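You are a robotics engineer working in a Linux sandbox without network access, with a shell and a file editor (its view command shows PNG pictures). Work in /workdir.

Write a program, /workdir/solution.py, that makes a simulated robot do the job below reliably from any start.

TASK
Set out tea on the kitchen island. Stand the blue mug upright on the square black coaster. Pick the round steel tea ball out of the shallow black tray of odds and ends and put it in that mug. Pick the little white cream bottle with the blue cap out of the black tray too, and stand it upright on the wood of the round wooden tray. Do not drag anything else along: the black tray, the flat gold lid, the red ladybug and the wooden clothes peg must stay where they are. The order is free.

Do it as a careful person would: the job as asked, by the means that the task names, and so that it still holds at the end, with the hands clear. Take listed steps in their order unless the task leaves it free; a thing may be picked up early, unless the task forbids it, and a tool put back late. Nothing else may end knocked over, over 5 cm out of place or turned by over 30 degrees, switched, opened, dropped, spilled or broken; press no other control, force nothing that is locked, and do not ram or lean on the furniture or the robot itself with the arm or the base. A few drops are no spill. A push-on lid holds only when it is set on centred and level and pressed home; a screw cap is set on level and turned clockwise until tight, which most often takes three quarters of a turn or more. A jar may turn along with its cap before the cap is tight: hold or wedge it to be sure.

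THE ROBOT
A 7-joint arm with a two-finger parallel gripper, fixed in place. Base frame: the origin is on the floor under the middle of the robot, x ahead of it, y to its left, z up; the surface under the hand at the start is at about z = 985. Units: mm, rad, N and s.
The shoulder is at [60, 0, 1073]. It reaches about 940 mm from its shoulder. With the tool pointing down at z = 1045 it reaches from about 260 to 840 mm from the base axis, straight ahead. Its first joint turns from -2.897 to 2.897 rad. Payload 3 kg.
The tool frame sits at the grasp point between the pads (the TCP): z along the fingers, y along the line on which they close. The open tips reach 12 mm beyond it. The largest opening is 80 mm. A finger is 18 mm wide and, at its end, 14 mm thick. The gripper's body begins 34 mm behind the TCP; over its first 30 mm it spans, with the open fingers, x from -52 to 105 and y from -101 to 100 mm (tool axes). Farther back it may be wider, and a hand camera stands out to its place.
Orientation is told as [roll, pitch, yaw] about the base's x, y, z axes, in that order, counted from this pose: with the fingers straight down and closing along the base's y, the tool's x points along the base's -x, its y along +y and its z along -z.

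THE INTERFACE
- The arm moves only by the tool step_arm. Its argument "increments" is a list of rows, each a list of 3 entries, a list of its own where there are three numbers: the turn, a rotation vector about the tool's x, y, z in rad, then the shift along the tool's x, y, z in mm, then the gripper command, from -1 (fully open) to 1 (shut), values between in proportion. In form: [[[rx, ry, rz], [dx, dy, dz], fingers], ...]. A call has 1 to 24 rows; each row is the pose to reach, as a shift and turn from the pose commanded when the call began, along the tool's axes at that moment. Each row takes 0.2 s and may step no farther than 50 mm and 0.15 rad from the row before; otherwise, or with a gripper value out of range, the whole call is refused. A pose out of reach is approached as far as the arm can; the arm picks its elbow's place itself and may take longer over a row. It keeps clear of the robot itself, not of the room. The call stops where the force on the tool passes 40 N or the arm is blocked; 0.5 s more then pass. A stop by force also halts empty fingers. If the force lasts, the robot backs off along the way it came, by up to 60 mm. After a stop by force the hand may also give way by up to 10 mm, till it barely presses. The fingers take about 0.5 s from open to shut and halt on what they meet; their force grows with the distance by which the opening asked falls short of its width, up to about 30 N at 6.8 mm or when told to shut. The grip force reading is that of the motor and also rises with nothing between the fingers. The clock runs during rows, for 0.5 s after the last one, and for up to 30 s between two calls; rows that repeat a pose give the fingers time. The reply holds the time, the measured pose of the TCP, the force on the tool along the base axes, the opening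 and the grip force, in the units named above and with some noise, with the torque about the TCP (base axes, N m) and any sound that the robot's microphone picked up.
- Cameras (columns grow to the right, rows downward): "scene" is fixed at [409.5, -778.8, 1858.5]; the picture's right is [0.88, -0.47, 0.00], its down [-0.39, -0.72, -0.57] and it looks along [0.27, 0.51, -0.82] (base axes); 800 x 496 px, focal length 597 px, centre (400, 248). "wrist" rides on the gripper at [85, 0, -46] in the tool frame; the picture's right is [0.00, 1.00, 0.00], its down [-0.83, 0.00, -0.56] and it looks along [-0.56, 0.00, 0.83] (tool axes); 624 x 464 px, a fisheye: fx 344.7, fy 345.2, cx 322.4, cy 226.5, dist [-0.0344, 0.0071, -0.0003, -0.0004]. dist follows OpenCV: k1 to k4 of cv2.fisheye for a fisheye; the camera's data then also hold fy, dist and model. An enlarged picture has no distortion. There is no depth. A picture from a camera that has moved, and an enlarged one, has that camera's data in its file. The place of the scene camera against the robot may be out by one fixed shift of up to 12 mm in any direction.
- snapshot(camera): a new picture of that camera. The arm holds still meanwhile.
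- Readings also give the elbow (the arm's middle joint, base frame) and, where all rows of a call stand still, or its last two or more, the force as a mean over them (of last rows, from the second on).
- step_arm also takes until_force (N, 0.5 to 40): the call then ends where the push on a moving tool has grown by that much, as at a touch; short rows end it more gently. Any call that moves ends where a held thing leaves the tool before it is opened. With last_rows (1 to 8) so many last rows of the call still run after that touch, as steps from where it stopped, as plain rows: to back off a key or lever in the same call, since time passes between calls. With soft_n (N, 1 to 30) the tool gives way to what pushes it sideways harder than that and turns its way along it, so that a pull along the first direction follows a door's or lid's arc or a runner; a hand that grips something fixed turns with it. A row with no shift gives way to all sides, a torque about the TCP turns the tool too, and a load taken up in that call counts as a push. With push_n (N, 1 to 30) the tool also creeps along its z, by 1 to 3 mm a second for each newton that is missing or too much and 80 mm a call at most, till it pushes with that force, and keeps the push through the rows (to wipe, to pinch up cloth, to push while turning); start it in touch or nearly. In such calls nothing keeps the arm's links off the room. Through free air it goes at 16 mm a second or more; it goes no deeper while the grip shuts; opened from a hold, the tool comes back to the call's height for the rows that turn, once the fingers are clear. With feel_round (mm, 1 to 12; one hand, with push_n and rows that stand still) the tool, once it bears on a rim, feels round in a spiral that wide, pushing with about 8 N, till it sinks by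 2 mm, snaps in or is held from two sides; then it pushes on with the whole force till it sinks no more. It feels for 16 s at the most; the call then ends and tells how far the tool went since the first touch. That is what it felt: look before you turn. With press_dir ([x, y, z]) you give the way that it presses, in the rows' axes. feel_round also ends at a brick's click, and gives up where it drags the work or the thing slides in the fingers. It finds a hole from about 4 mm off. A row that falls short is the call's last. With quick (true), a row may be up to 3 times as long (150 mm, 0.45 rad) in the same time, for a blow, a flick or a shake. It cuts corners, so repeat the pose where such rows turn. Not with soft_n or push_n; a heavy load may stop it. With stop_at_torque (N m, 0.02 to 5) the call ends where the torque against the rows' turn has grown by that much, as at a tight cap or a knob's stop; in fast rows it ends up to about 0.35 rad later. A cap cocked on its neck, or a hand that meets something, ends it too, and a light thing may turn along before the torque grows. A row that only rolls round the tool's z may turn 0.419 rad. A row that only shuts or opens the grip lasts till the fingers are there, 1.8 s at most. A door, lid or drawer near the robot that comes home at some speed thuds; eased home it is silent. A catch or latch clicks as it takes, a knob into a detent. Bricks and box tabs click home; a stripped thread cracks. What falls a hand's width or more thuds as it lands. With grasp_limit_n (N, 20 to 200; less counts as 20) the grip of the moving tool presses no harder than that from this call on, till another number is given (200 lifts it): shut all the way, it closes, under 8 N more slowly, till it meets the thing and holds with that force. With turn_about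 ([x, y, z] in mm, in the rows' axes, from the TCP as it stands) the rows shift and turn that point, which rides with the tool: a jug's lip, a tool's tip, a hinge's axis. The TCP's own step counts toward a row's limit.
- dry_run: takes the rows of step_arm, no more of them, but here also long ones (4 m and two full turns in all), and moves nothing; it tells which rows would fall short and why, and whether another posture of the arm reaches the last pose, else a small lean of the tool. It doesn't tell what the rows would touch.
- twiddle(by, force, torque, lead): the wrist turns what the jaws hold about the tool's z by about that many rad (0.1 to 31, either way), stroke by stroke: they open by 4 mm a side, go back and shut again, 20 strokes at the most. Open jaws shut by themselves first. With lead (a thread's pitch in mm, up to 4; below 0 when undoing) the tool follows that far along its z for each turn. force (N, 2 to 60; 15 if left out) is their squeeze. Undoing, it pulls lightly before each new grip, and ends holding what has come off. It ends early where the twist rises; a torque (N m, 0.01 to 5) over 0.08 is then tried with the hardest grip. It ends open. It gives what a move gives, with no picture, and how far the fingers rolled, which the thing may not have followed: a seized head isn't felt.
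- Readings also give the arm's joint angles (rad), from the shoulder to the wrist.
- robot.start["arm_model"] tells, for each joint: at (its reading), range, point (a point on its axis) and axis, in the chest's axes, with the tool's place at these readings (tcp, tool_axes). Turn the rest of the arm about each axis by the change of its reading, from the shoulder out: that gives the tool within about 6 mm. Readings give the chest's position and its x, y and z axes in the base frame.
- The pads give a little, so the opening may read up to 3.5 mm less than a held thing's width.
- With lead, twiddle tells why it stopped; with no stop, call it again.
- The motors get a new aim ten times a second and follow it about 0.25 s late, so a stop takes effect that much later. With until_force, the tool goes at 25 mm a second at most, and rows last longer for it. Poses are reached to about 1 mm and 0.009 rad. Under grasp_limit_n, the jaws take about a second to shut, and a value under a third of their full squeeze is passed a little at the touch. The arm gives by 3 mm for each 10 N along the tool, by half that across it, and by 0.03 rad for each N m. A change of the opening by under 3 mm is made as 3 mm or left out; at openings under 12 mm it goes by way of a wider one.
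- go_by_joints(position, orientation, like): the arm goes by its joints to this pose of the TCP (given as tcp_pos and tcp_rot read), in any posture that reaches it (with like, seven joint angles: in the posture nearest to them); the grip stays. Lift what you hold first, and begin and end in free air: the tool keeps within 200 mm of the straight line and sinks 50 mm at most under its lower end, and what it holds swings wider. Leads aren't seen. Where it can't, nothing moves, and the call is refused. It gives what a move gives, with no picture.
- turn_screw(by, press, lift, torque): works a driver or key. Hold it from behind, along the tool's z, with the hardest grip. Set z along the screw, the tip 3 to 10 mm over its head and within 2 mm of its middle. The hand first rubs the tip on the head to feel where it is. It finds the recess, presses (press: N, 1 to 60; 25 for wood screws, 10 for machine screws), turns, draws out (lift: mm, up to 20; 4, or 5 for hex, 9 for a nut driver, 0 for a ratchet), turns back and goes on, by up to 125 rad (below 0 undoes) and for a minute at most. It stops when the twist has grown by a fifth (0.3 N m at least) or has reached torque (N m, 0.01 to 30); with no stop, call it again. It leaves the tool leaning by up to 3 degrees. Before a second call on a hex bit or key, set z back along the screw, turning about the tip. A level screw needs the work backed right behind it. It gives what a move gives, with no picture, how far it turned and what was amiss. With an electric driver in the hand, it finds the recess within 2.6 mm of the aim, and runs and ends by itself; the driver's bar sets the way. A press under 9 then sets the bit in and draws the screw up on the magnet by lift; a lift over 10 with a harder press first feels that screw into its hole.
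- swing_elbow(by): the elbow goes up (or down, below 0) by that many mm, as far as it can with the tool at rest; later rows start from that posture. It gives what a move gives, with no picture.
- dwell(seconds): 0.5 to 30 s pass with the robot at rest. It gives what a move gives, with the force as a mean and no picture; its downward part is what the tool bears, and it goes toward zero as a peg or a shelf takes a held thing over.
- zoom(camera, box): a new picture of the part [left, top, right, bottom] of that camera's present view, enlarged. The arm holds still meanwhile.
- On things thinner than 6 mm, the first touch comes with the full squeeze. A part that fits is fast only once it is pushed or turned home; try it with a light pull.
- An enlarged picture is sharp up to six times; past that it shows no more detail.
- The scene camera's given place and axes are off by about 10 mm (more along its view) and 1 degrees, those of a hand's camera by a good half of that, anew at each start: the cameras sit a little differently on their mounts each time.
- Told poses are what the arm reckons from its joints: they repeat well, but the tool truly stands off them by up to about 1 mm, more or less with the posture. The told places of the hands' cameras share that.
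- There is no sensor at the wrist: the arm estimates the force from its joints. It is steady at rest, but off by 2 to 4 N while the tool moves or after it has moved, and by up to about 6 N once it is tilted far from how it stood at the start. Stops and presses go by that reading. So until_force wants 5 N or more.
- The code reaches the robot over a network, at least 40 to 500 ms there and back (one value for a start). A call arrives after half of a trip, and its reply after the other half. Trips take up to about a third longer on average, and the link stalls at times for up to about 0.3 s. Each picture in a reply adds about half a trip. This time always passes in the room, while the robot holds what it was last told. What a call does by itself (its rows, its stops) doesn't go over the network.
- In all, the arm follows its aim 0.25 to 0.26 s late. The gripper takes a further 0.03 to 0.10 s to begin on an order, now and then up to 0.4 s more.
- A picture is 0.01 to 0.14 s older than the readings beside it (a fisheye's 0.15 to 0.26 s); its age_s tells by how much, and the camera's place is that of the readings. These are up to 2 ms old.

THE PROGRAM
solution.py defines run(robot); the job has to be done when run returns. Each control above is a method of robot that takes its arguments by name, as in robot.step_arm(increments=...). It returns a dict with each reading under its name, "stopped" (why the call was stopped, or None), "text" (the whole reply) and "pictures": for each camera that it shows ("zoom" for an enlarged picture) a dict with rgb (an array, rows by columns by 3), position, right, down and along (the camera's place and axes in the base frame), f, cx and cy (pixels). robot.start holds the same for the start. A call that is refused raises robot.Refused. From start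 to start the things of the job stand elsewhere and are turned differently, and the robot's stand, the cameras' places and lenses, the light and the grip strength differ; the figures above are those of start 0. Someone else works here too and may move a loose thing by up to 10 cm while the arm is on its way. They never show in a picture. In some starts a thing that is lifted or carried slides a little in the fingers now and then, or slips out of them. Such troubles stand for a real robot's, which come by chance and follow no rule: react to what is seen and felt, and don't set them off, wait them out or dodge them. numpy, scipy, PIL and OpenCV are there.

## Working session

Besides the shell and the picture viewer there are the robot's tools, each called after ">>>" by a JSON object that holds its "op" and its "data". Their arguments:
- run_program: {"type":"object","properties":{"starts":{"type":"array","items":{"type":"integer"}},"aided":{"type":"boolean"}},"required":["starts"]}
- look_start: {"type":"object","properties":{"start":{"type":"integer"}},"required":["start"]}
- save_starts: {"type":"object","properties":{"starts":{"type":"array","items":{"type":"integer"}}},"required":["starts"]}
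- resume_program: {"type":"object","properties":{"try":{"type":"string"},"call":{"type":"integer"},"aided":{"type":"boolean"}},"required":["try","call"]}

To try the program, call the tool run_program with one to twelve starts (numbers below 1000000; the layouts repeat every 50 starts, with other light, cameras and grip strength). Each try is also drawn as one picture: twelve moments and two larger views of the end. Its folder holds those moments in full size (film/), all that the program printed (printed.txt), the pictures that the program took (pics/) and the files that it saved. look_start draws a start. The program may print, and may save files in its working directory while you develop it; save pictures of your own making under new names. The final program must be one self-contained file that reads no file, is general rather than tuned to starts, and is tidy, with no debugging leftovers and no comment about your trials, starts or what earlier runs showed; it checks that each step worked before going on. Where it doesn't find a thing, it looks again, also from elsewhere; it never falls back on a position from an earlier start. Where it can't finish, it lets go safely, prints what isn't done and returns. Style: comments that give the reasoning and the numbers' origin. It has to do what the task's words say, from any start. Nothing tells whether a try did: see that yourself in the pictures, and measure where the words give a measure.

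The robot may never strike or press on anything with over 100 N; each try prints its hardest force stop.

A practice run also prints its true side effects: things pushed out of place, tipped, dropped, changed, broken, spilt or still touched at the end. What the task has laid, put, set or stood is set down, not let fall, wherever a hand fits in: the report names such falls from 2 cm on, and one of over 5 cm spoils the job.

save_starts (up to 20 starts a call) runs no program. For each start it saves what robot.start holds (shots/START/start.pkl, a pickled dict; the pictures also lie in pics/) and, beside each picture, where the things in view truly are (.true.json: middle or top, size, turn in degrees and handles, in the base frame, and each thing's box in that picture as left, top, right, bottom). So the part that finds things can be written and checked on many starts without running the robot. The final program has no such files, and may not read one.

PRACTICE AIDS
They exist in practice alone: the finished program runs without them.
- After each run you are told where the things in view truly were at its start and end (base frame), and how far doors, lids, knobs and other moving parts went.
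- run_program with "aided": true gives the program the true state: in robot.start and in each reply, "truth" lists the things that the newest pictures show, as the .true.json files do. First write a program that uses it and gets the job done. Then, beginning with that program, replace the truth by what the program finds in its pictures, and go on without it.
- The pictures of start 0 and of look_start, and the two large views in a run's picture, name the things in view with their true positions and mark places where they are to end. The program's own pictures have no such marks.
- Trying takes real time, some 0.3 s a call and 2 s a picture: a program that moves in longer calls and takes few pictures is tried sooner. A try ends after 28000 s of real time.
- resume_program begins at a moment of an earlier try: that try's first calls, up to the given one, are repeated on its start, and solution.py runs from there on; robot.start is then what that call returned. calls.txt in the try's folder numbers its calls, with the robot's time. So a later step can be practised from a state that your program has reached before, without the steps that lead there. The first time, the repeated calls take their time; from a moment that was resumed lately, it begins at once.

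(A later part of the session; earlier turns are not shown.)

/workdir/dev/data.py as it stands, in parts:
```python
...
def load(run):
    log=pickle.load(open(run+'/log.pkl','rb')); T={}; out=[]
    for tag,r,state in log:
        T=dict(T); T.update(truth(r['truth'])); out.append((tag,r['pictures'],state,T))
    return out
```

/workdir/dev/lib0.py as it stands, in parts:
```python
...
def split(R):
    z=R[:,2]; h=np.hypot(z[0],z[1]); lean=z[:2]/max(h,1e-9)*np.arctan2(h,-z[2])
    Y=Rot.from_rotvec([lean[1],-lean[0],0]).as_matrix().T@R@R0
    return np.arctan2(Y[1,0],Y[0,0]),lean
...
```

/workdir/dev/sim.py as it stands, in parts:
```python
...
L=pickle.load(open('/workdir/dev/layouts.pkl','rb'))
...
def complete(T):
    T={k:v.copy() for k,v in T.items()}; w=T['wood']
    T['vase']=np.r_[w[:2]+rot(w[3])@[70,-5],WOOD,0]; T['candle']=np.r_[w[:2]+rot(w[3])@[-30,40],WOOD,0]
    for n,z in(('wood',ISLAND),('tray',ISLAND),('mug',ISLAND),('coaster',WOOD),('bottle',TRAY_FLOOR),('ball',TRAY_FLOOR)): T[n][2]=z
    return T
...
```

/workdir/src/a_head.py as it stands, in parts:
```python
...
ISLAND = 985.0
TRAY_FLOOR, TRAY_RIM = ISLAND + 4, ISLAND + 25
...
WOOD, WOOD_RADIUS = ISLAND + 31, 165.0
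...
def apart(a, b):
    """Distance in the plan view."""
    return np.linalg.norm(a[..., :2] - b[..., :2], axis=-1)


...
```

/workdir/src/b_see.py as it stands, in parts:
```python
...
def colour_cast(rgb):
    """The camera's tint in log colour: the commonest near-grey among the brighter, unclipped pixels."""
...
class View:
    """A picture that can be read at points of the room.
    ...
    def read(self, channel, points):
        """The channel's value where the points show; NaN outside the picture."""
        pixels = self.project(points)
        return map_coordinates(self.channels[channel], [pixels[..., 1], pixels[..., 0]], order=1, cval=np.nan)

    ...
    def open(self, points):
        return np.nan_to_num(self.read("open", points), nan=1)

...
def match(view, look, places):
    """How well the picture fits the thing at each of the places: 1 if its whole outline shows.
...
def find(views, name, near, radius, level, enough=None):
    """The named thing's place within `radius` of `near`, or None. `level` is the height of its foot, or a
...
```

```bash
cd /workdir; python - <<'E'
import pickle, numpy as np, re
np.set_printoptions(suppress=True, linewidth=200, precision=1)
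for d in ('024_start114','023_start54'):
    m=pickle.load(open('runs/%s/moves.pkl'%d,'rb'))
    sw=[float(l.split()[1]) for l in open('runs/%s/calls.txt'%d) if 'swing' in l]
    last=None
    for p0,k,r in m:
        while sw and sw[0]<r['time_s']: print('   swing',sw.pop(0))
        q=np.array(r['joint angles'])
        if last is None or abs(q-last).max()>.3: print(r['time_s'], np.round(r['tcp_pos']), np.degrees(r['tcp_rot']).round(), q, np.round(r['elbow']))
        last=q
    print()
E
```

```text
17.5 [ 250.  432. 1251.] [ -0.  30. -20.] [ 1.  -0.2 -0.1  1.9  0.5  1.6  1.3] [  72.    7. 1399.]
23.7 [ 210.  431. 1227.] [-0. -0. 70.] [ 1.2 -0.3 -0.   2.  -0.   1.4  0. ] [  53.  -23. 1399.]
28.2 [ 169.  438. 1223.] [ -0.  10. 160.] [ 1.5 -0.3 -0.1  2.  -0.2  1.5 -1.4] [  62.  -25. 1399.]
32.5 [ 208.  425. 1213.] [   0.   10. -110.] [ 1.7 -0.5 -0.4  2.2 -0.2  1.2 -3. ] [ 100.  -79. 1387.]
39.4 [ 399.  392. 1341.] [  0. -13. 119.] [ 1.3 -0.1 -0.5  1.5  0.2  1.7 -1.3] [ 107.   27. 1395.]
42.5 [ 581.  343. 1380.] [ -0. -20.  80.] [ 1.   0.3 -0.7  1.1  0.5  1.7 -0.9] [ 180.   93. 1362.]
50.8 [ 528.  400. 1316.] [   0.   30. -180.] [ 1.2 -0.  -0.4  1.6 -0.4  1.2 -2.3] [ 114.   52. 1391.]
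52.8 [ 460.  609. 1276.] [   0.   30. -180.] [ 1.4  0.5 -0.4  1.  -0.3  1.4 -2.1] [ 136.  205. 1316.]
58.0 [ 457.  538. 1375.] [  -0.   30. -150.] [ 1.3  0.2 -0.3  1.3 -0.2  1.2 -2.7] [ 122.  113. 1373.]
64.5 [ 452.  116. 1207.] [   0.   30. -170.] [ 1.  -0.9 -0.5  2.5 -0.7  1.  -2.5] [ -22. -189. 1327.]
   swing 66.2
69.4 [ 215.  355. 1232.] [  -0.   30. -170.] [ 0.7 -0.8  0.5  2.4 -0.1  1.1 -2.2] [ -96.  -89. 1346.]
   swing 72.7
78.5 [ 252.  363. 1177.] [  0. -13.  78.] [ 0.6 -0.6  0.3  2.4  0.3  1.1 -0.5] [ -59.  -53. 1373.]
81.9 [ 272.  366. 1147.] [ -0. -35.  20.] [ 0.3 -0.9  0.8  2.6  0.4  0.7  0.4] [-166.   -6. 1308.]
92.5 [ 492.  649. 1153.] [ -0. -35.  20.] [-1.4 -0.7  2.1  1.4  0.3  0.8  0.5] [  83.  247. 1286.]
   swing 102.5
108.2 [ 406.  564. 1241.] [  0.   2. 117.] [-1.6 -0.5  2.4  1.   0.3  1.7 -1.2] [ 130.  204. 1318.]
112.4 [ 434.  638. 1259.] [  -0.   30. -170.] [-1.5 -0.5  2.4  1.1 -0.   1.3 -2.3] [ 103.  217. 1314.]
116.7 [ 456.  104. 1206.] [   0.   30. -170.] [-1.8  1.1  2.4  2.5 -1.   1.3 -2.3] [  49. -262. 1267.]
   swing 118.8
122.4 [ 150.  408. 1138.] [  -0.   30. -170.] [-0.8  0.6  2.5  2.4 -0.9  1.4 -1.3] [ 187.  -67. 1366.]
   swing 124.2
129.8 [ 191.  415. 1090.] [ 0.  8. 53.] [-1.1  0.4  2.5  2.3 -0.2  1.3  0.5] [ 128.  -24. 1392.]
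132.7 [ 207.  419. 1071.] [0. 0. 1.] [-1.2  0.4  2.5  2.4 -0.3  1.1  1.4] [ 127.  -38. 1390.]
143.8 [ 506.  117. 1123.] [ 0.  0. -0.] [-1.6  0.7  2.1  2.2 -0.6  1.4  0.8] [ 130. -180. 1337.]
   swing 148.5
151.0 [ 571.  114. 1205.] [-0. 30. -0.] [-2.3 -0.4  2.3  1.3  0.3  2.1  0. ] [ 215.   76. 1350.]
156.2 [ 493.  168. 1204.] [ -0.  30. 110.] [-1.7  0.4  2.5  2.  -0.7  1.6 -1.1] [ 103.  -57. 1392.]
160.8 [ 418.  100. 1133.] [ -0.  30. 110.] [-1.9  0.7  2.5  2.4 -0.8  1.6 -1. ] [  61. -154. 1361.]
   swing 162.6
167.2 [ 427.   28. 1064.] [  0. -18.  60.] [-2.3  1.   2.3  2.7 -0.5  1.  -0.6] [ -39. -214. 1299.]
177.2 [ 512.  115. 1126.] [-0. -0. 60.] [-1.9  0.4  2.3  2.2 -0.3  1.2 -0.5] [  85. -102. 1382.]
   swing 190.1
192.5 [ 542.  164. 1205.] [-0. 30. 60.] [-2.  -0.2  2.4  1.6 -0.2  1.9 -0.7] [ 157.   75. 1376.]
198.1 [ 436.  570. 1146.] [  0.  30. 150.] [-1.5 -0.5  2.4  1.4 -0.2  1.4 -1.6] [  95.  213. 1318.]
202.5 [ 464.  144. 1205.] [  0.  30. 150.] [-1.7  0.8  2.5  2.3 -1.   1.5 -1.6] [  96. -192. 1335.]
   swing 204.7
210.3 [ 490.   96. 1137.] [ 0. -7. 31.] [-2.2  0.6  2.5  2.4 -0.3  1.1 -0.1] [  35. -117. 1377.]
212.9 [ 498.   79. 1113.] [  0. -20. -10.] [-2.2  0.6  2.5  2.5 -0.7  0.9  0.9] [  18. -135. 1367.]
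224.1 [ 464.  382. 1075.] [  0. -20. -10.] [-1.6  0.1  2.4  2.2 -0.5  0.9  1.3] [ 114.   35. 1393.]
226.5 [ 512.  490. 1112.] [  0. -20. -10.] [-1.6 -0.3  2.4  1.7 -0.1  1.   1.1] [ 119.  156. 1354.]
239.9 [ 418.  516. 1241.] [-0. 14. 98.] [-1.7 -0.5  2.4  1.   0.1  1.9 -0.9] [ 134.  203. 1318.]
243.1 [ 437.  574. 1239.] [  0.  30. 150.] [-1.6 -0.6  2.4  1.  -0.1  1.6 -1.7] [ 112.  226. 1303.]
247.6 [ 437.  534. 1239.] [  0.  30. 170.] [-1.4 -0.2  2.4  1.5 -0.3  1.3 -1.9] [  92.  142. 1365.]
254.0 [ 406.  506. 1209.] [ 0. -8. 55.] [-1.2 -0.1  2.1  1.7  0.1  1.3 -0.1] [  96.  100. 1382.]
257.8 [ 520.  480. 1154.] [  0. -27.  -0.] [-1.4 -0.3  2.2  1.8 -0.2  0.9  0.9] [ 102.  136. 1367.]
280.5 [ 419.  515. 1241.] [  0.  11. 102.] [-1.6 -0.5  2.4  1.1  0.2  1.8 -1. ] [ 126.  196. 1326.]
283.7 [ 437.  575. 1239.] [  0.  30. 150.] [-1.5 -0.6  2.4  1.  -0.1  1.6 -1.7] [ 111.  227. 1302.]
288.9 [ 434.  638. 1259.] [  -0.   30. -170.] [-1.6 -0.5  2.5  1.1 -0.1  1.3 -2.3] [ 108.  212. 1317.]
291.4 [ 427.  509. 1239.] [  -0.   30. -170.] [-1.3  0.   2.3  1.8 -0.5  1.1 -2.1] [ 102.   69. 1389.]
298.4 [ 276.  336. 1272.] [   0.    0. -170.] [-1.3  0.6  2.6  2.  -0.3  1.7 -2. ] [ 139. -108. 1371.]

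15.6 [ 404.  -22. 1250.] [ -0.  30. -80.] [-0.2 -0.5 -0.1  2.2  0.4  1.8  1.1] [ -32.   10. 1386.]
21.9 [ 464.   38. 1227.] [ 0. -0. 10.] [ 0.1 -0.5 -0.   2.2 -0.   1.5 -0.1] [ -13.  -12. 1391.]
26.7 [ 448.   78. 1222.] [  0.  10. 100.] [ 0.4 -0.5 -0.1  2.2 -0.2  1.5 -1.4] [ -10.  -42. 1389.]
31.2 [ 448.   36. 1227.] [  -0.    0. -180.] [ 0.8 -0.6 -0.5  2.2 -0.3  1.5 -2.8] [  -5. -113. 1373.]
37.4 [ 643.  179. 1380.] [  0. -20.  70.] [ 0.6  0.2 -0.5  1.1  0.4  1.7 -1. ] [ 195.   44. 1367.]
53.3 [ 794.  111. 1204.] [  0.  30. 130.] [ 0.6  0.5 -0.5  1.2 -0.2  1.3 -2. ] [ 265.   89. 1311.]
56.6 [ 496.   89. 1231.] [  0.  30. 130.] [ 0.8 -0.5 -0.3  2.2 -0.7  1.4 -1.6] [  21.  -82. 1387.]
61.2 [ 532.   45. 1148.] [ -0.   0. 130.] [ 0.9 -0.4 -0.7  2.2 -0.3  1.3 -2. ] [  69.  -80. 1390.]
74.1 [ 479.  395. 1153.] [0. 0. 0.] [ 0.9  0.  -0.2  1.8  0.   1.3  0.7] [ 129.   67. 1385.]
88.8 [ 438.  428. 1258.] [ -0.  30. 110.] [ 1.   0.3  0.1  1.2 -0.5  1.9 -1. ] [ 149.  139. 1355.]
94.8 [ 800.  106. 1202.] [  0.  30. 120.] [ 0.5  0.6 -0.4  1.  -0.3  1.4 -1.9] [ 291.   88. 1286.]
98.5 [ 426.   87. 1136.] [ -0.  30. 120.] [ 0.8 -0.6 -0.2  2.5 -0.7  1.3 -1.3] [ -16.  -97. 1375.]
103.0 [ 448.   34. 1071.] [ 0.  0. 80.] [ 0.7 -0.6 -0.5  2.5 -0.3  1.1 -1.1] [   0.  -97. 1379.]
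115.2 [ 827.   52. 1125.] [  0. -10.  50.] [ 0.3  0.8 -0.6  0.9  0.5  1.5 -1. ] [ 331.   46. 1250.]
133.6 [ 800.  105. 1204.] [  0.  30. 120.] [ 0.6  0.6 -0.6  1.  -0.2  1.4 -1.9] [ 287.  102. 1284.]
137.9 [ 503.  314. 1148.] [   0.   30. -170.] [ 1.1 -0.3 -0.4  2.3 -0.6  0.7 -2.3] [  82.  -34. 1397.]
142.1 [ 771.   56. 1204.] [   0.   30. -180.] [ 0.8  0.3 -0.9  1.7  0.3  0.8 -3.2] [ 199.   63. 1362.]
148.6 [ 783.   27. 1162.] [  0. -11.  65.] [ 0.5  0.7 -0.9  1.1  0.7  1.6 -1.4] [ 300.   66. 1284.]
150.9 [ 846.   19. 1113.] [  0. -20.  40.] [ 0.5  0.8 -0.9  1.1  0.9  1.3 -1. ] [ 325.   66. 1252.]
162.6 [ 547.  183. 1075.] [  0. -20.  40.] [ 2.3  0.5 -2.   2.4  0.8  0.9 -0.9] [  35.  140. 1367.]
165.4 [ 617.  303. 1112.] [  0. -20.  40.] [ 1.8  0.4 -1.5  1.9  0.7  0.9 -0.6] [ 106.  153. 1358.]
   swing 175.0
180.8 [ 610.  190. 1235.] [ -0.  26. -61.] [ 1.2  0.5 -1.4  1.4  0.8  1.9  1. ] [ 186.  117. 1351.]
   swing 185.3
186.9 [ 632.  228. 1216.] [  0.  30. -70.] [ 0.5  0.2 -0.3  1.5  0.6  1.6  1.4] [ 196.   45. 1366.]
193.4 [ 428.  381. 1258.] [ 0. 12. 40.] [0.8 0.1 0.  1.5 0.  1.8 0.1] [ 135.   75. 1382.]
197.6 [ 458.  451. 1258.] [ -0.  30. 110.] [ 0.9  0.4  0.1  1.  -0.5  2.  -1. ] [ 172.  169. 1329.]
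201.9 [ 503.  314. 1239.] [  -0.   30. -170.] [ 0.9 -0.3 -0.2  2.1 -0.4  0.9 -2.4] [  56.  -27. 1398.]
209.9 [ 390.  226. 1273.] [  0.  -0. 170.] [ 0.8 -0.5 -0.2  2.  -0.1  1.6 -2.3] [  22.  -66. 1391.]
```

```bash
cd /workdir; cut -c1-200 runs/024_start103/out.txt | head -75
```

```text
    find lid 0.96 err [7.1 4.  0. ] 
    find lid 0.52 err [-2.  -4.7  0. ] NO
    find vase 0.66 [1001. -136. 1016.] 
    find vase 0.36 [ 972.  -95. 1016.] NO
    find mug 0.71 err [-6.9  3.9  0. ] 
    find mug 0.70 err [-3.5 -3.7  0. ] 
#0 look_at<survey_black_tray<survey [ 252.  345. 1251.] [  0.  30. -20.] t 14.3
    find lid 1.00 err [-0.6  0.1  0. ] 
    find tray 0.85 err [-0.1  0.2  0. ] 
    find bottle 1.00 err [-0.2  0.6  0. ] 
    find flange 0.91 [229. 407. 989.] 
    find mug 0.11 err [-67.6 -59.5   0. ] NO
#1 look_at<survey_black_tray<survey [ 233.  415. 1226.] [ 0.  0. 70.] t 21.6
#2 look_at<survey_black_tray<survey [ 191.  421. 1223.] [  0.  10. 160.] t 27.0
#3 look_at<survey_black_tray<survey [ 226.  401. 1226.] [  0.   0. 240.] t 32.3
    find tray 0.86 err [0.1 0.2 0. ] 
    find ladybug 0.90 err [ 0.2 -0.   0. ] 
#4 look_at<survey_wooden_tray<survey [ 748. -228. 1354.] [ -0. -40.  21.] t 44.1
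    find vase 0.08 err [  901.1 -1043.      0. ] NO
#5 look_at<survey_wooden_tray<survey [ 747. -229. 1353.] [ -0. -40.  20.] t 48.9
    find vase 0.10 err [  898.7 -1043.      0. ] NO
#6 look_at<survey_wooden_tray<survey [ 747. -229. 1353.] [ -0. -40.  20.] t 51.6
    find vase 0.09 err [  895.8 -1044.4     0. ] NO
#7 look_at<survey_wooden_tray<survey [ 746. -228. 1354.] [  0. -40.  20.] t 54.3
    find vase 0.08 err [  893.1 -1044.3     0. ] NO
#8 look_at<survey_wooden_tray<survey [ 747. -229. 1354.] [  0. -40.  20.] t 57.0
    find vase 0.09 err [  895.5 -1043.9     0. ] NO
#9 look_at<survey_wooden_tray<survey [ 747. -228. 1353.] [  0. -40.  20.] t 59.8
    find vase 0.09 err [  895.9 -1043.9     0. ] NO
#10 look_at<survey_wooden_tray<survey [ 747. -228. 1354.] [  0. -40.  20.] t 62.6
    find vase 0.10 err [  894.1 -1044.2     0. ] NO
Surveying again: not to be seen: coaster, wood
#11 survey<run<run [ 278.  339. 1436.] [-0. -0. 57.] t 70.4
#12 survey<run<run [ 278.  339. 1436.] [-0. -0. 57.] t 70.4
    find lid 1.00 err [-0.4 -0.2  0. ] 
    find lid 0.92 err [7.1 4.  0. ] 
    find vase 0.92 err [ 0.4 -1.1  0. ] 
    find vase 0.52 err [70.4 35.3  0. ] NO
    find mug 0.76 err [-3.1 -2.7  0. ] 
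    find mug 0.69 err [-7.2  4.1  0. ] 
#13 look_at<survey_black_tray<survey [ 244.  342. 1251.] [ -0.  30. -20.] t 86.7
    find lid 0.91 err [-0.5  0.3  0. ] 
    find tray 0.85 err [-0.1  0.8  0. ] 
    find bottle 1.00 err [0.  1.9 0. ] 
    find flange 0.87 [230. 408. 989.] 
    find mug 0.12 err [ 33.1 -75.9   0. ] NO
#14 look_at<survey_black_tray<survey [ 233.  415. 1227.] [ 0. -0. 70.] t 93.8
#15 look_at<survey_black_tray<survey [ 191.  422. 1222.] [  0.  10. 160.] t 99.2
#16 look_at<survey_black_tray<survey [ 226.  400. 1227.] [ -0.   0. 240.] t 104.4
    find tray 0.87 err [-0.   0.2  0. ] 
    find ladybug 0.89 err [-0.1  0.1  0. ] 
#17 look_at<survey_wooden_tray<survey [ 208.  632. 1396.] [ -0. -30. 120.] t 113.3
    find vase 0.96 err [ 0.1 -1.4  0. ] 
    find wood 0.53 err [-2.7 -0.7 -3. ] 
    find candle 0.79 err [-3.   1.1  0. ] 
    find coaster 0.71 err [-0.9  0.4  0. ] 
#18 look_at<survey_wooden_tray<survey [ 157.  682. 1255.] [  0. -30. 140.] t 118.6
    find vase 0.97 err [ 0.  -0.1  0. ] 
    find wood 0.53 err [-2.9 -0.  -3. ] 
    find candle 0.78 err [-2.7  1.1  0. ] 
    find coaster 0.71 err [-0.1  0.6  0. ] 
#19 look_at<survey_wooden_tray<survey [ -55.  704. 1275.] [ -0.  30. 220.] t 129.2
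    find vase 0.97 err [-0.4  0.8  0. ] 
    find wood 0.84 err [-2.2 -0.  -3. ] 
    find candle 1.00 err [-1.1  0.5  0. ] 
    find coaster 1.00 err [-1.4  1.8  0. ] 
#20 look_at<locate<locate_mug [ 381.  642. 1205.] [ -0.  30. 220.] t 136.2
    find mug 1.00 err [-0.2 -0.4  0. ] 
    handle 1.0
#21 look_at<locate<bottle_is_set [ 237.  436. 1231.] [ -0.  30. 220.] t 140.3
    find bottle 1.00 err [-0.6  0.8  0. ] 
#22 confirm<set_bottle<achieve [ 282.  472. 1147.] [ 0.  0. 40.] t 152.0
    find bottle 1.00 err [-0.7  1.   0. ] 
    arm [282.0, 473.0, 1097.1] w 17.6 F [-1.8, -0.5, -0.1] 
REL #23 bottle lifted lean 0 w 17.6 [ 1.  1. -0.] tilt 0
```

```bash
cd /workdir; cat src/b_see.py
```

```text
# ---------------------------------------------------------------------------------------------- seeing

def colour_cast(rgb):
    """The camera's tint in log colour: the commonest near-grey among the brighter, unclipped pixels."""
    pixels = cv2.GaussianBlur(rgb, (0, 0), 1.5)[::2, ::2].reshape(-1, 3).astype(float)
    pixels = pixels[pixels.max(1) < 248]
    tints = np.log(pixels[pixels.mean(1) >= np.median(pixels.mean(1))] + 8)
    tints -= tints[:, 1:2]
    cast = np.zeros(3)
    for width in (0.1, 0.07, 0.05, 0.05):
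        weights = np.exp(-0.5 * ((tints - cast) ** 2).sum(1) / width ** 2) + 1e-12
        cast = weights @ tints / weights.sum()
    return cast


class View:
    """A picture that can be read at points of the room.

    `mount` corrects the told place of the camera: a shift and a turn in the camera's own axes. All views of
    one camera share that array, so a calibration holds for earlier views too.
    """

    def __init__(self, picture, cast, mount):
        self.mount = mount
        self.told_eye = np.array(picture["position"], float)
        self.told_axes = np.array([picture[key] for key in ("right", "down", "along")], float)
        self.focal = np.array([picture["f"], picture.get("fy", picture["f"])])
        self.centre = np.array([picture["cx"], picture["cy"]])
        self.fisheye = picture.get("dist")

        # Differences of log colours don't change with the brightness; the 8 quiets the grain in the dark.
        rgb = cv2.GaussianBlur(picture["rgb"].astype(np.float32), (0, 0), 0.7)
        logs = np.log(rgb + 8) - cast.astype(np.float32)
        r, g, b = np.moveaxis(logs, 2, 0)
        light = (r + g + b) / 3
        gold = np.clip(np.minimum(g - b, g - b - 2 * (r - g - 0.2)), 0, 1)
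        self.channels = {
            "light": light,
            "dark": -light,
            "blue": np.clip(np.minimum(b - r, 3 * np.minimum(g - r + 0.02, b - g)), -0.05, 0.6),
            "red": np.clip(r - np.maximum(g, b) - 0.3, 0, 1),
            "gold": gold,
            "gold or glare": gold + 0.4 * light,
            "orange": np.clip(np.minimum(r - g, g - b), 0, 1),
            "tan": np.clip(r - b, 0, 0.3) + 0.5 * np.minimum(light - np.percentile(light, 85) + 0.25, 0),
            "white": light - 2 * np.abs(r - b - 0.08),
            "grey": np.clip((0.5 - np.ptp(logs, axis=2)) / 0.2, 0, 1),
            "open": np.ones_like(light),
        }
        # The direction of edges, as cosine and sine of twice its angle, so that it is the same whichever side
        # is the brighter. The square root evens out the grain, which stays under a slope of 0.15 a pixel.
        even = np.sqrt(cv2.GaussianBlur(rgb, (0, 0), 0.7))
        dx, dy = cv2.Sobel(even, -1, 1, 0) / 8, cv2.Sobel(even, -1, 0, 1) / 8
        xx, yy, xy = [cv2.GaussianBlur(part.mean(2), (0, 0), 1.2) for part in (dx * dx, dy * dy, dx * dy)]
        self.channels["slope"] = np.sqrt(xx + yy)
        self.channels["edge cos"] = (xx - yy) / (xx + yy + 0.15 ** 2)
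        self.channels["edge sin"] = 2 * xy / (xx + yy + 0.15 ** 2)

    @property
    def eye(self):
        return self.told_eye + self.mount[:3] @ self.told_axes

    @property
    def axes(self):
        return Rotation.from_rotvec(self.mount[3:]).as_matrix() @ self.told_axes

    def project(self, points):
        seen = (points - self.eye) @ self.axes.T
        if self.fisheye is None:
            scale = 1 / np.maximum(seen[..., 2], 1e-3)
        else:
            off_axis = np.hypot(seen[..., 0], seen[..., 1]) + 1e-9
            angle = np.minimum(np.arctan2(off_axis, seen[..., 2]), 1.5)
            scale = angle * np.polyval([*self.fisheye[::-1], 1], angle * angle) / off_axis
        return seen[..., :2] * scale[..., None] * self.focal + self.centre

    def read(self, channel, points):
        """The channel's value where the points show; NaN outside the picture."""
        pixels = self.project(points)
        return map_coordinates(self.channels[channel], [pixels[..., 1], pixels[..., 0]], order=1, cval=np.nan)

    def shows(self, points):
        return np.isfinite(self.read("light", np.atleast_2d(points)))

    def hide(self, cylinders):
        """Mark what lies behind these upright cylinders (x, y, radius, bottom, top) as out of sight."""
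        for x, y, radius, *ends in cylinders:
            rings = np.vstack([[x, y, z] + (radius + 3) * heading(circle(24)) for z in ends])
            cv2.fillConvexPoly(self.channels["open"], cv2.convexHull(self.project(rings).astype(np.int32)), 0)

    def open(self, points):
        return np.nan_to_num(self.read("open", points), nan=1)

    def pixel_size(self, points):
        return np.linalg.norm(points - self.eye, axis=-1, keepdims=True) / self.focal[0]

    def step_down(self, channel, points, outward, gap):
        """By how much the channel falls across an outline, from `gap` inside it to `gap` outside."""
        return np.nan_to_num(self.read(channel, points - gap * outward) - self.read(channel, points + gap * outward))

    def edge_across(self, points, outward):
        """1 where an edge runs along the outline, -1 where one crosses it, 0 where there is none."""
        x, y = np.moveaxis(unit(self.project(points + outward) - self.project(points)), -1, 0)
        return np.nan_to_num(self.read("edge cos", points) * (x * x - y * y) + self.read("edge sin", points) * 2 * x * y)


# An outline is a function of places and the eye. It gives points on the thing's silhouette and, for each, the
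# direction out of the thing, square to the line of sight.

def prism(corners, normals, low, high):
    """An upright prism shows its lower edge on the side of the eye and its upper edge on the far side."""
    def outline(places, eye):
        x, y = heading(places[..., 3:]), heading(places[..., 3:] + np.pi / 2)
        points = places[..., None, :3] + corners[:, :1] * x + corners[:, 1:2] * y
        out = normals[:, :1] * x + normals[:, 1:2] * y
        points = points + np.where(dot(eye - points, out) > 0, low, high) * UP
        return points, unit(np.cross(np.cross(UP, out), eye - points))
    return outline


def disc(radius, low, high, count, facing=1):
    return prism(radius * heading(circle(count)), facing * heading(circle(count)), low, high)


def slab(size, low, high, count):
    along, half = np.linspace(-0.4, 0.4, count), np.full(count, 0.5)     # short of the rounded corners
    corners = np.vstack([np.c_[along, half], np.c_[along, -half], np.c_[half, along], np.c_[-half, along]])
    return prism(corners * size, np.repeat([[0, 1], [0, -1], [1, 0], [-1, 0]], count, 0), low, high)


def flanks(radius, low, high, count):
    """The two lines along which the sight grazes an upright cylinder."""
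    def outline(places, eye):
        to_eye = (eye - places[..., None, :3]) * [1, 1, 0]
        cos = radius / np.maximum(np.linalg.norm(to_eye, axis=-1, keepdims=True), radius)
        sin = np.repeat([1, -1], count)[:, None] * np.sqrt(1 - cos * cos)
        out = cos * unit(to_eye) + sin * unit(np.cross(UP, to_eye))
        heights = np.where(cos < 1, np.tile(np.linspace(low, high, count), 2)[:, None], high)
        return places[..., None, :3] + radius * out + heights * UP, out
    return outline


def sphere(radius, height, count):
    def outline(places, eye):
        centre = places[..., None, :3] + height * UP
        to_eye = unit(eye - centre)
        side = unit(np.cross([1, 0, 0], to_eye))
        out = np.cos(circle(count))[:, None] * side + np.sin(circle(count))[:, None] * np.cross(to_eye, side)
        return centre + radius * out, out
    return outline


def joined(*parts):
    def outline(places, eye):
        points, outward = zip(*[part(places, eye) for part in parts])
        return np.concatenate(points, -2), np.concatenate(outward, -2)
    return outline


# How a thing looks: its outline; the channel that marks it and the step in it that counts as a full edge; how
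# far to either side of the outline that is read; the height to aim at; the share of a perfect match that counts
# as found, about midway between the thing and clutter; the turn after which it looks the same (0 if round);
# and what must show beside the outline (channel, value, how far inside it; outside if below 0).
Look = namedtuple("Look", "outline channel contrast gap height enough period fills", defaults=(0, ()))
LOOKS = {
    # The inner edge of the blue rim against the white inside is the one line that shows from every side.
    "mug": Look(disc(36.7, 93, 93, 32, facing=-1), "blue", 0.15, 1.7, 92, 0.6),
    "held mug": Look(disc(39, 1, 92, 48), "blue", 0.15, 2.5, 46, 0),
    "bottle": Look(joined(disc(8.5, 107.7, 126.2, 16), flanks(8.5, 111, 122, 3)), "blue", 0.2, 2, 115, 0.65),
    # Polished steel has no colour of its own, so the ball is told by the direction of its edge.
    "ball": Look(sphere(20.5, 20.5, 32), None, None, 1.5, 20, 0.55, fills=[("grey", 1, 8)]),
    "flange": Look(disc(21.7, 21.7, 21.7, 24), "light", 0.45, 1.5, 20, 0.65, fills=[("grey", 1, 8)]),
    "lid": Look(disc(34.8, 3.8, 5, 32), "gold or glare", 0.25, 4, 4, 0.65, fills=[("gold", 0.15, 12), ("grey", 1, -8)]),
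    "ladybug": Look(sphere(15, 4, 24), "red", 0.25, 4, 4, 0.6),
    "tray": Look(slab(TRAY_SIZE, 22, 25, 10), "dark", 0.3, 4, 25, 0.45, period=np.pi),
    "coaster": Look(slab(COASTER_SIDE, 3.5, 7.7, 8), "dark", 0.5, 4, 8, 0.7, period=np.pi / 2),
    "wood": Look(disc(WOOD_RADIUS, 17, 31, 48), "tan", 0.12, 8, 31, 0.4),
    "vase": Look(joined(flanks(40, 25, 145, 9), disc(37, 3, 160, 8)), "orange", 0.12, 8, 90, 0.65,
                 fills=[("orange", 0.2, 25)]),
    "candle": Look(joined(flanks(45, 20, 85, 5), disc(44, 3, 94, 16)), "white", 0.15, 6, 50, 0.7),
}


def match(view, look, places):
    """How well the picture fits the thing at each of the places: 1 if its whole outline shows.

    What is known to be hidden doesn't count against it, as long as some two fifths of the outline are left.
    """
    points, outward = look.outline(places, view.eye)
    if look.channel is None:
        fits = view.edge_across(points, outward)
    else:
        gap = np.maximum(look.gap, 1.1 * view.pixel_size(places[..., None, :3]))
        fits = np.clip(view.step_down(look.channel, points, outward, gap) / look.contrast, -0.5, 1)
    in_sight = view.open(points)
    fit = (fits * in_sight).mean(-1) / np.maximum(in_sight.mean(-1), 0.42)
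    for channel, value, depth in look.fills:
        inside = view.read(channel, points[..., ::3, :] - depth * outward[..., ::3, :])
        fit = fit * np.nan_to_num(np.minimum(inside / value, 1), nan=1).mean(-1)
    return fit


def edges(view, look, place, reach):
    """The outline, how far outside of it the picture's edge lies at each point, and how clear that edge is."""
    points, outward = look.outline(place, view.eye)
    pixel = view.pixel_size(points).mean()
    span = max(reach * look.gap, 2.5 * pixel)
    offsets, gap = np.linspace(-span, span, 25), max(pixel, span / 5)
    steps = view.step_down(look.channel, points[:, None] + offsets[:, None] * outward[:, None], outward[:, None], gap)
    top = steps.max(1)
    near_top = np.abs(offsets - offsets[steps.argmax(1), None]) <= 2 * gap
    peak = np.maximum(steps - 0.7 * top[:, None], 0) * near_top + 1e-12
    clarity = np.clip(top / look.contrast - 0.2, 0, 1) * view.open(points)
    return points, outward, peak @ offsets / peak.sum(1), clarity


def robust_fit(equations, stiffness, rest=0.0):
    """Least squares over (rows, values, weights) that lets go of outliers; `stiffness` draws it toward `rest`."""
    rows, values, clarity = [np.concatenate(part) for part in zip(*equations)]
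    weights = clarity
    for _ in range(8):
        solution = np.linalg.solve(rows.T @ (rows * weights[:, None]) + np.diag(stiffness),
                                   rows.T @ (weights * values) + stiffness * rest)
        misfit = np.abs(values - rows @ solution)
        weights = clarity / (1 + (misfit / max(2.5 * np.median(misfit), 0.2)) ** 2) ** 2
    return solution


def plateau(values, fits):
    """The middle of the values that fit about as well as the best."""
    return np.average(values, 0, np.exp(20 * (fits - fits.max())))


def sharpen(views, look, place):
    """Bring a place from the search grid to a fraction of a pixel."""
    place = place.copy()
    if look.channel is None:
        near = around(place, 4, 0.5)
        return plateau(near, np.mean([match(view, look, near) for view in views], 0))
    for reach in (2, 1.2, 1):
        equations = []
        for view in views:
            points, outward, offset, clarity = edges(view, look, place, reach)
            turning = np.cross(points - place[:3], outward)[:, 2] * (look.period > 0)
            equations.append((np.c_[outward[:, :2], turning], offset, clarity))
        place[[0, 1, 3]] += robust_fit(equations, np.full(3, 0.05))
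    return place


def find(views, name, near, radius, level, enough=None):
    """The named thing's place within `radius` of `near`, or None. `level` is the height of its foot, or a
    function that gives it for points [x, y]."""
    look = LOOKS[name]
    points = patch(near, radius, 1.2 * look.gap)
    points = np.c_[points, level(points) if callable(level) else np.full(len(points), level)]
    points = points[np.any([view.shows(points + look.height * UP) for view in views], 0)]
    if not len(points):
        return None
    turns = np.arange(0, look.period, np.radians(5)) if look.period else [0.0]
    places = np.c_[np.repeat(points, len(turns), 0), np.tile(turns, len(points))]
    batches = np.array_split(places, len(places) // 2000 + 1)
    best = places[np.concatenate([sum(match(view, look, batch) for view in views) for batch in batches]).argmax()]
    views = [view for view in views if view.shows(best[:3] + look.height * UP)[0]]
    place = sharpen(views, look, best)
    score = max(match(view, look, place) for view in views)     # other things may hide it in some views
    return place if score >= (enough or look.enough) else None


def calibrate(views, places):
    """Find how the hand camera really sits on its mount, and correct the views and the rough `places`.

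    Things of known height must show at one place from all sides. The task gives the mount's error as some
    5 mm, more along the view, and half a degree; that is the prior.
    """
    mount, count = views[0].mount, 2 * len(places)
    stiffness = np.r_[0.3 / np.array([4, 4, 9, 0.008, 0.008, 0.008]) ** 2, np.full(count, 1e-4)]
    for radius in (40, 12, 5):
        equations = []
        for index, (name, place) in enumerate(places.items()):
            for view in views:
                seen = find([view], name, place, radius, place[2])
                if seen is not None:
                    points, outward, offset, clarity = edges(view, LOOKS[name], seen, 1)
                    rows = np.c_[-outward @ view.axes.T, np.cross(points - view.eye, outward) @ view.axes.T,
                                 np.zeros((len(points), count))]
                    rows[:, 6 + 2 * index:8 + 2 * index] = outward[:, :2]
                    equations.append((rows, offset + outward @ (seen - place)[:3], clarity))
        if len(equations) < 5:      # two numbers a sighting, against the mount's six and two things' places
            raise Trouble("too few things in sight to calibrate the hand camera")
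        change = robust_fit(equations, stiffness, np.r_[-mount, np.zeros(count)])
        mount += change[:6]
        for place, shift in zip(places.values(), change[6:].reshape(-1, 2)):
            place[:2] += shift


def handle_direction(views, mug):
    """Where the handle points, or None if it doesn't show. Only sight lines that miss the mug's body count."""
    angles = circle(120)
    points = mug[:3] + HANDLE[:, :1] * heading(angles)[:, None] + HANDLE[:, 1:] * UP
    votes = np.zeros(len(angles))
    for view in views:
        beside = np.ones(points.shape[:2], bool)
        for z in mug[2] + np.linspace(0, MUG_HEIGHT, 12):
            crossing = view.eye + (points - view.eye) * (z - view.eye[2]) / (points[..., 2:] - view.eye[2])
            beside &= apart(crossing, mug) > MUG_RADIUS + 3
        blue = np.clip(view.read("blue", points) / 0.12 - 1, -1, 1)
        votes += (np.nan_to_num(blue) * beside).sum(1)
    votes = sum(np.roll(votes, shift) for shift in (-1, 0, 1)) / 3       # the handle is some 9 degrees wide
    return angles[votes.argmax()] if votes.max() >= 2 else None


def holds_ball(view, mug):
    """In its own shadow the ball's outline is weak, but it fills the mug's plain floor with detail: the mean
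    slope there is 0.19 or more with it, and 0.13 at the most, from glare, without it."""
    floor = patch(mug, 24, 1)
    return view.read("slope", np.c_[floor, np.full(len(floor), mug[2] + MUG_FLOOR)]).mean() > 0.16


def sag(view, mug):
    """How far below its reckoned place the mug hangs in the fingers."""
    drops = np.arange(-4, 28, 2)
    return plateau(drops, match(view, LOOKS["held mug"], mug - drops[:, None] * np.r_[UP, 0]))
```

```bash
cd /workdir; ls shots | tr '\n' ' '; echo; cat > dev/t_first.py <<'E'
import sys,glob,json; sys.argv=['x']
exec(open('/workdir/dev/sim.py').read().split("class FakeArm")[0])
def one(d):
    s=int(d.split('/')[-1]); S=pickle.load(open(d+'/start.pkl','rb')); 
    if s%50>=20: return ''
    T=complete(L[s%50]); T['lid'][2]=TRAY_FLOOR; out='%4d'%s
    for name,level in {"lid": TRAY_FLOOR, "vase": WOOD, "mug": ISLAND}.items():
        out+=' | '+name
        for cam,p in S['pictures'].items():
            v=View(p,colour_cast(p['rgb']),np.zeros(6)); q=find([v],name,SHOULDER,1100,level,-9)
            sc=match(v,LOOKS[name],q); e=apart(q,T[name]); out+=' %s %.2f %4.0f%s'%(cam[0],sc,e,'!' if sc>=LOOKS[name].enough and e>60 else ' ')
    return out
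from multiprocessing import Pool
with Pool() as p:
    for l in p.map(one,sorted(glob.glob('/workdir/shots/*'),key=lambda d:int(d.split('/')[-1]))): print(l)
E
OMP_NUM_THREADS=1 python dev/t_first.py
```

```text
0 1 10 11 12 13 14 15 16 17 18 19 2 3 4 5 6 7 8 9 
   0 | lid s 0.94   10  w 1.00    5  | vase s 0.87   11  w 1.00   33  | mug s 1.00   10  w 0.60   12 
   1 | lid s 0.95   33  w 1.00    9  | vase s 0.94   29  w 0.90    7  | mug s 1.00   16  w 0.25  556 
   2 | lid s 1.00   14  w 1.00   19  | vase s 0.96   22  w 0.86    9  | mug s 0.95   15  w 0.51   26 
   3 | lid s 1.00    6  w 0.57  779  | vase s 0.99    9  w 0.56 1425  | mug s 1.00    5  w 0.84   16 
   4 | lid s 1.00    4  w 0.91    6  | vase s 0.96    5  w 0.46    2  | mug s 1.00    7  w 0.96    6 
   5 | lid s 1.00   37  w 1.00    8  | vase s 0.92   36  w 0.50    3  | mug s 1.00   29  w 0.55   20 
   6 | lid s 1.00   30  w 0.61  673  | vase s 0.66   25  w 0.34 1306  | mug s 0.87   31  w 0.80    8 
   7 | lid s 1.00   12  w 0.71  766! | vase s 0.99   14  w 0.65    2  | mug s 1.00   13  w 0.91    6 
   8 | lid s 1.00   22  w 1.00    5  | vase s 0.91   17  w 0.69   13  | mug s 0.99   12  w 0.98   17 
   9 | lid s 0.91   11  w 0.96    6  | vase s 0.91   16  w 0.57 1151  | mug s 1.00   13  w 0.32   42 
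  10 | lid s 0.92   12  w 0.95    3  | vase s 1.00   11  w 0.52 1290  | mug s 1.00    5  w 0.56    6 
  11 | lid s 1.00   35  w 0.97    2  | vase s 0.90   20  w 0.69    5  | mug s 0.90   34  w 0.39    5 
  12 | lid s 1.00   12  w 0.88    5  | vase s 0.94   20  w 0.98    6  | mug s 1.00   13  w 0.89   10 
  13 | lid s 1.00    3  w 1.00    2  | vase s 1.00   15  w 0.53   89  | mug s 0.91    5  w 0.90    6 
  14 | lid s 1.00    8  w 0.91    2  | vase s 0.77   85! w 0.73    9  | mug s 0.86    8  w 0.94    5 
  15 | lid s 0.81   17  w 0.77    3  | vase s 0.90   16  w 0.00  473  | mug s 1.00   15  w 0.77    8 
  16 | lid s 0.77    9  w 0.80   13  | vase s 0.93   21  w 0.22  633  | mug s 0.99   24  w 1.00    9 
  17 | lid s 1.00   24  w 0.99    0  | vase s 0.98   32  w 0.79    2  | mug s 0.91   15  w 0.88    6 
  18 | lid s 1.00   25  w 1.00    6  | vase s 0.90   22  w 0.92    8  | mug s 0.86   28  w 0.90   20 
  19 | lid s 0.78   19  w 1.00   15  | vase s 0.90   27  w 0.97   12  | mug s 1.00   20  w 0.99   15 
```

```bash
cd /workdir; ls runs/024_start103/ runs/024_start103/pics | head -30; for d in runs/02[34]_* runs/01[89]_*; do echo -n "${d:5:14} "; head -6 $d/out.txt | awk '{printf "%s %s %s%s| ", $2, $3, ($4=="err"?"":"?"), ($NF=="NO"?"NO":"")}'; echo; done
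```

```text
runs/024_start103/:
calls.txt
film
film.png
log.pkl
moves.pkl
out.txt
pics
printed.txt
solution.py

runs/024_start103/pics:
000_scene.json
000_scene.png
000_wrist.json
000_wrist.png
003_wrist.json
003_wrist.png
006_wrist.json
006_wrist.png
009_wrist.json
009_wrist.png
012_wrist.json
012_wrist.png
016_wrist.json
016_wrist.png
020_wrist.json
020_wrist.png
022_wrist.json
022_wrist.png
023_start15 lid 0.81 | lid 0.77 | vase 0.90 ?| vase 0.00 ?NO| mug 1.00 | mug 0.77 | 
023_start16 lid 0.77 | lid 0.80 | vase 0.93 ?| vase 0.00 ?NO| mug 0.99 | mug 1.00 | 
023_start54 lid 1.00 | lid 0.91 | vase 0.90 ?| vase 0.15 ?NO| mug 0.91 | mug 0.99 | 
023_start58 lid 0.90 | lid 0.85 | vase 0.94 ?| vase 0.43 ?NO| mug 0.94 | mug 0.86 | 
023_start60 lid 1.00 | lid 1.00 | vase 0.93 ?| vase 0.69 ?| mug 1.00 | mug 0.40 NO| 
023_start63 lid 1.00 | lid 0.82 | vase 1.00 ?| vase 0.52 ?NO| mug 0.99 | mug 0.94 | 
024_start100 lid 0.93 | lid 0.97 | vase 0.99 ?| vase 0.81 ?| mug 1.00 | mug 0.38 NO| 
024_start101 lid 0.97 | lid 0.89 | vase 0.77 ?| vase 0.36 ?NO| mug 0.98 | mug 0.78 | 
024_start103 lid 0.96 | lid 0.52 NO| vase 0.66 ?| vase 0.36 ?NO| mug 0.71 | mug 0.70 | 
024_start105 lid 1.00 | lid 0.84 | vase 0.96 ?| vase 0.45 ?NO| mug 1.00 | mug 0.77 | 
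024_start107 lid 1.00 | lid 1.00 | vase 0.96 | vase 0.95 | mug 0.99 | mug 0.62 | 
024_start109 lid 1.00 | lid 0.71 | vase 1.00 ?| vase 0.83 ?| mug 0.91 | mug 0.70 | 
024_start110 lid 1.00 | lid 1.00 | vase 0.72 ?| vase 0.60 ?NO| mug 1.00 | mug 0.37 NO| 
024_start112 lid 1.00 | lid 1.00 | vase 0.95 | vase 0.88 | mug 1.00 | mug 0.68 | 
024_start114 lid 1.00 | lid 0.93 | vase 0.88 ?| vase 0.92 ?| mug 0.98 | mug 0.99 | 
024_start116 lid 0.88 | lid 0.34 NO| vase 0.48 NO| vase 0.67 | mug 1.00 | mug 0.17 NO| 
024_start117 lid 1.00 | lid 1.00 | vase 0.94 ?| vase 0.99 ?| mug 1.00 | mug 0.89 | 
024_start119 lid 0.97 | lid 1.00 | vase 0.94 ?| vase 1.00 ?| mug 0.97 | mug 0.61 | 
018_start15 lid 0.81 | lid 0.77 | vase 0.90 ?| vase 0.00 ?NO| mug 1.00 | mug 0.77 | 
018_start16 lid 0.77 | lid 0.80 | vase 0.93 ?| vase 0.00 ?NO| mug 0.99 | mug 1.00 | 
018_start18 lid 1.00 | lid 1.00 | vase 0.90 ?| vase 0.92 ?| mug 0.86 | mug 0.90 | 
018_start3 lid 1.00 | lid 0.57 NO| vase 0.99 ?| vase 0.56 ?NO| mug 1.00 | mug 0.84 | 
018_start59 lid 1.00 | lid 1.00 | vase 0.90 | vase 0.35 NO| mug 0.96 | mug 0.35 NO| 
018_start66 lid 0.79 | lid 0.26 NO| vase 0.97 | vase 0.89 | mug 0.91 | mug 0.37 NO| 
019_start50 lid 0.97 | lid 1.00 | vase 0.71 ?| vase 0.94 ?| mug 1.00 | mug 0.52 NO| 
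019_start51 lid 0.92 | lid 1.00 | vase 0.81 ?| vase 0.33 ?NO| mug 0.88 | mug 0.43 NO| 
019_start52 lid 1.00 | lid 0.69 | vase 0.85 ?| vase 0.28 ?NO| mug 0.99 | mug 0.92 | 
019_start54 lid 1.00 | lid 0.91 | vase 0.90 ?| vase 0.15 ?NO| mug 0.91 | mug 0.99 | 
019_start56 lid 0.99 | lid 1.00 | vase 0.99 | vase 0.90 | mug 0.95 | mug 0.85 | 
019_start58 lid 0.90 | lid 0.85 | vase 0.94 ?| vase 0.43 ?NO| mug 0.94 | mug 0.86 | 
019_start60 lid 1.00 | lid 1.00 | vase 0.93 ?| vase 0.69 ?| mug 1.00 | mug 0.40 NO| 
019_start61 lid 1.00 | lid 0.55 NO| vase 0.94 ?| vase 0.47 ?NO| mug 1.00 | mug 0.93 | 
019_start62 lid 0.99 | lid 0.75 | vase 0.80 | vase 0.87 | mug 0.99 | mug 0.29 NO| 
019_start63 lid 1.00 | lid 0.82 | vase 1.00 ?| vase 0.52 ?NO| mug 0.99 | mug 0.94 | 
019_start69 lid 0.88 | lid 1.00 | vase 0.83 ?| vase 0.55 ?NO| mug 1.00 | mug 0.50 NO| 
019_start9 lid 0.91 | lid 0.96 | vase 0.91 ?| vase 0.57 ?NO| mug 1.00 | mug 0.32 NO| 
```

>>> {"op": "look_start", "data": {"start": 103}}

```text
time_s: 0.0
tcp_pos: [263.2, 315.7, 1315.4]
tcp_rot: [0.0, 0.0, -0.002]
ft_force: [0.0, 0.0, 0.0]
wrist_torque: [0.0, 0.0, 0.0]
gripper_width: 80.0
finger_force: 0.0
joint angles: [0.866, -0.513, 0.091, 1.946, 0.045, 1.707, 0.951]
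elbow: [-0.0, -58.8, 1388.9]
chest position: [0.0, 0.1, 1073.0]
chest axes: [[1.0, -0.0002, 0.0], [0.0002, 1.0, 0.0], [0.0, 0.0, 1.0]]
pictures: runs/026_start103/pics/000_scene.png, runs/026_start103/pics/000_wrist.png
```

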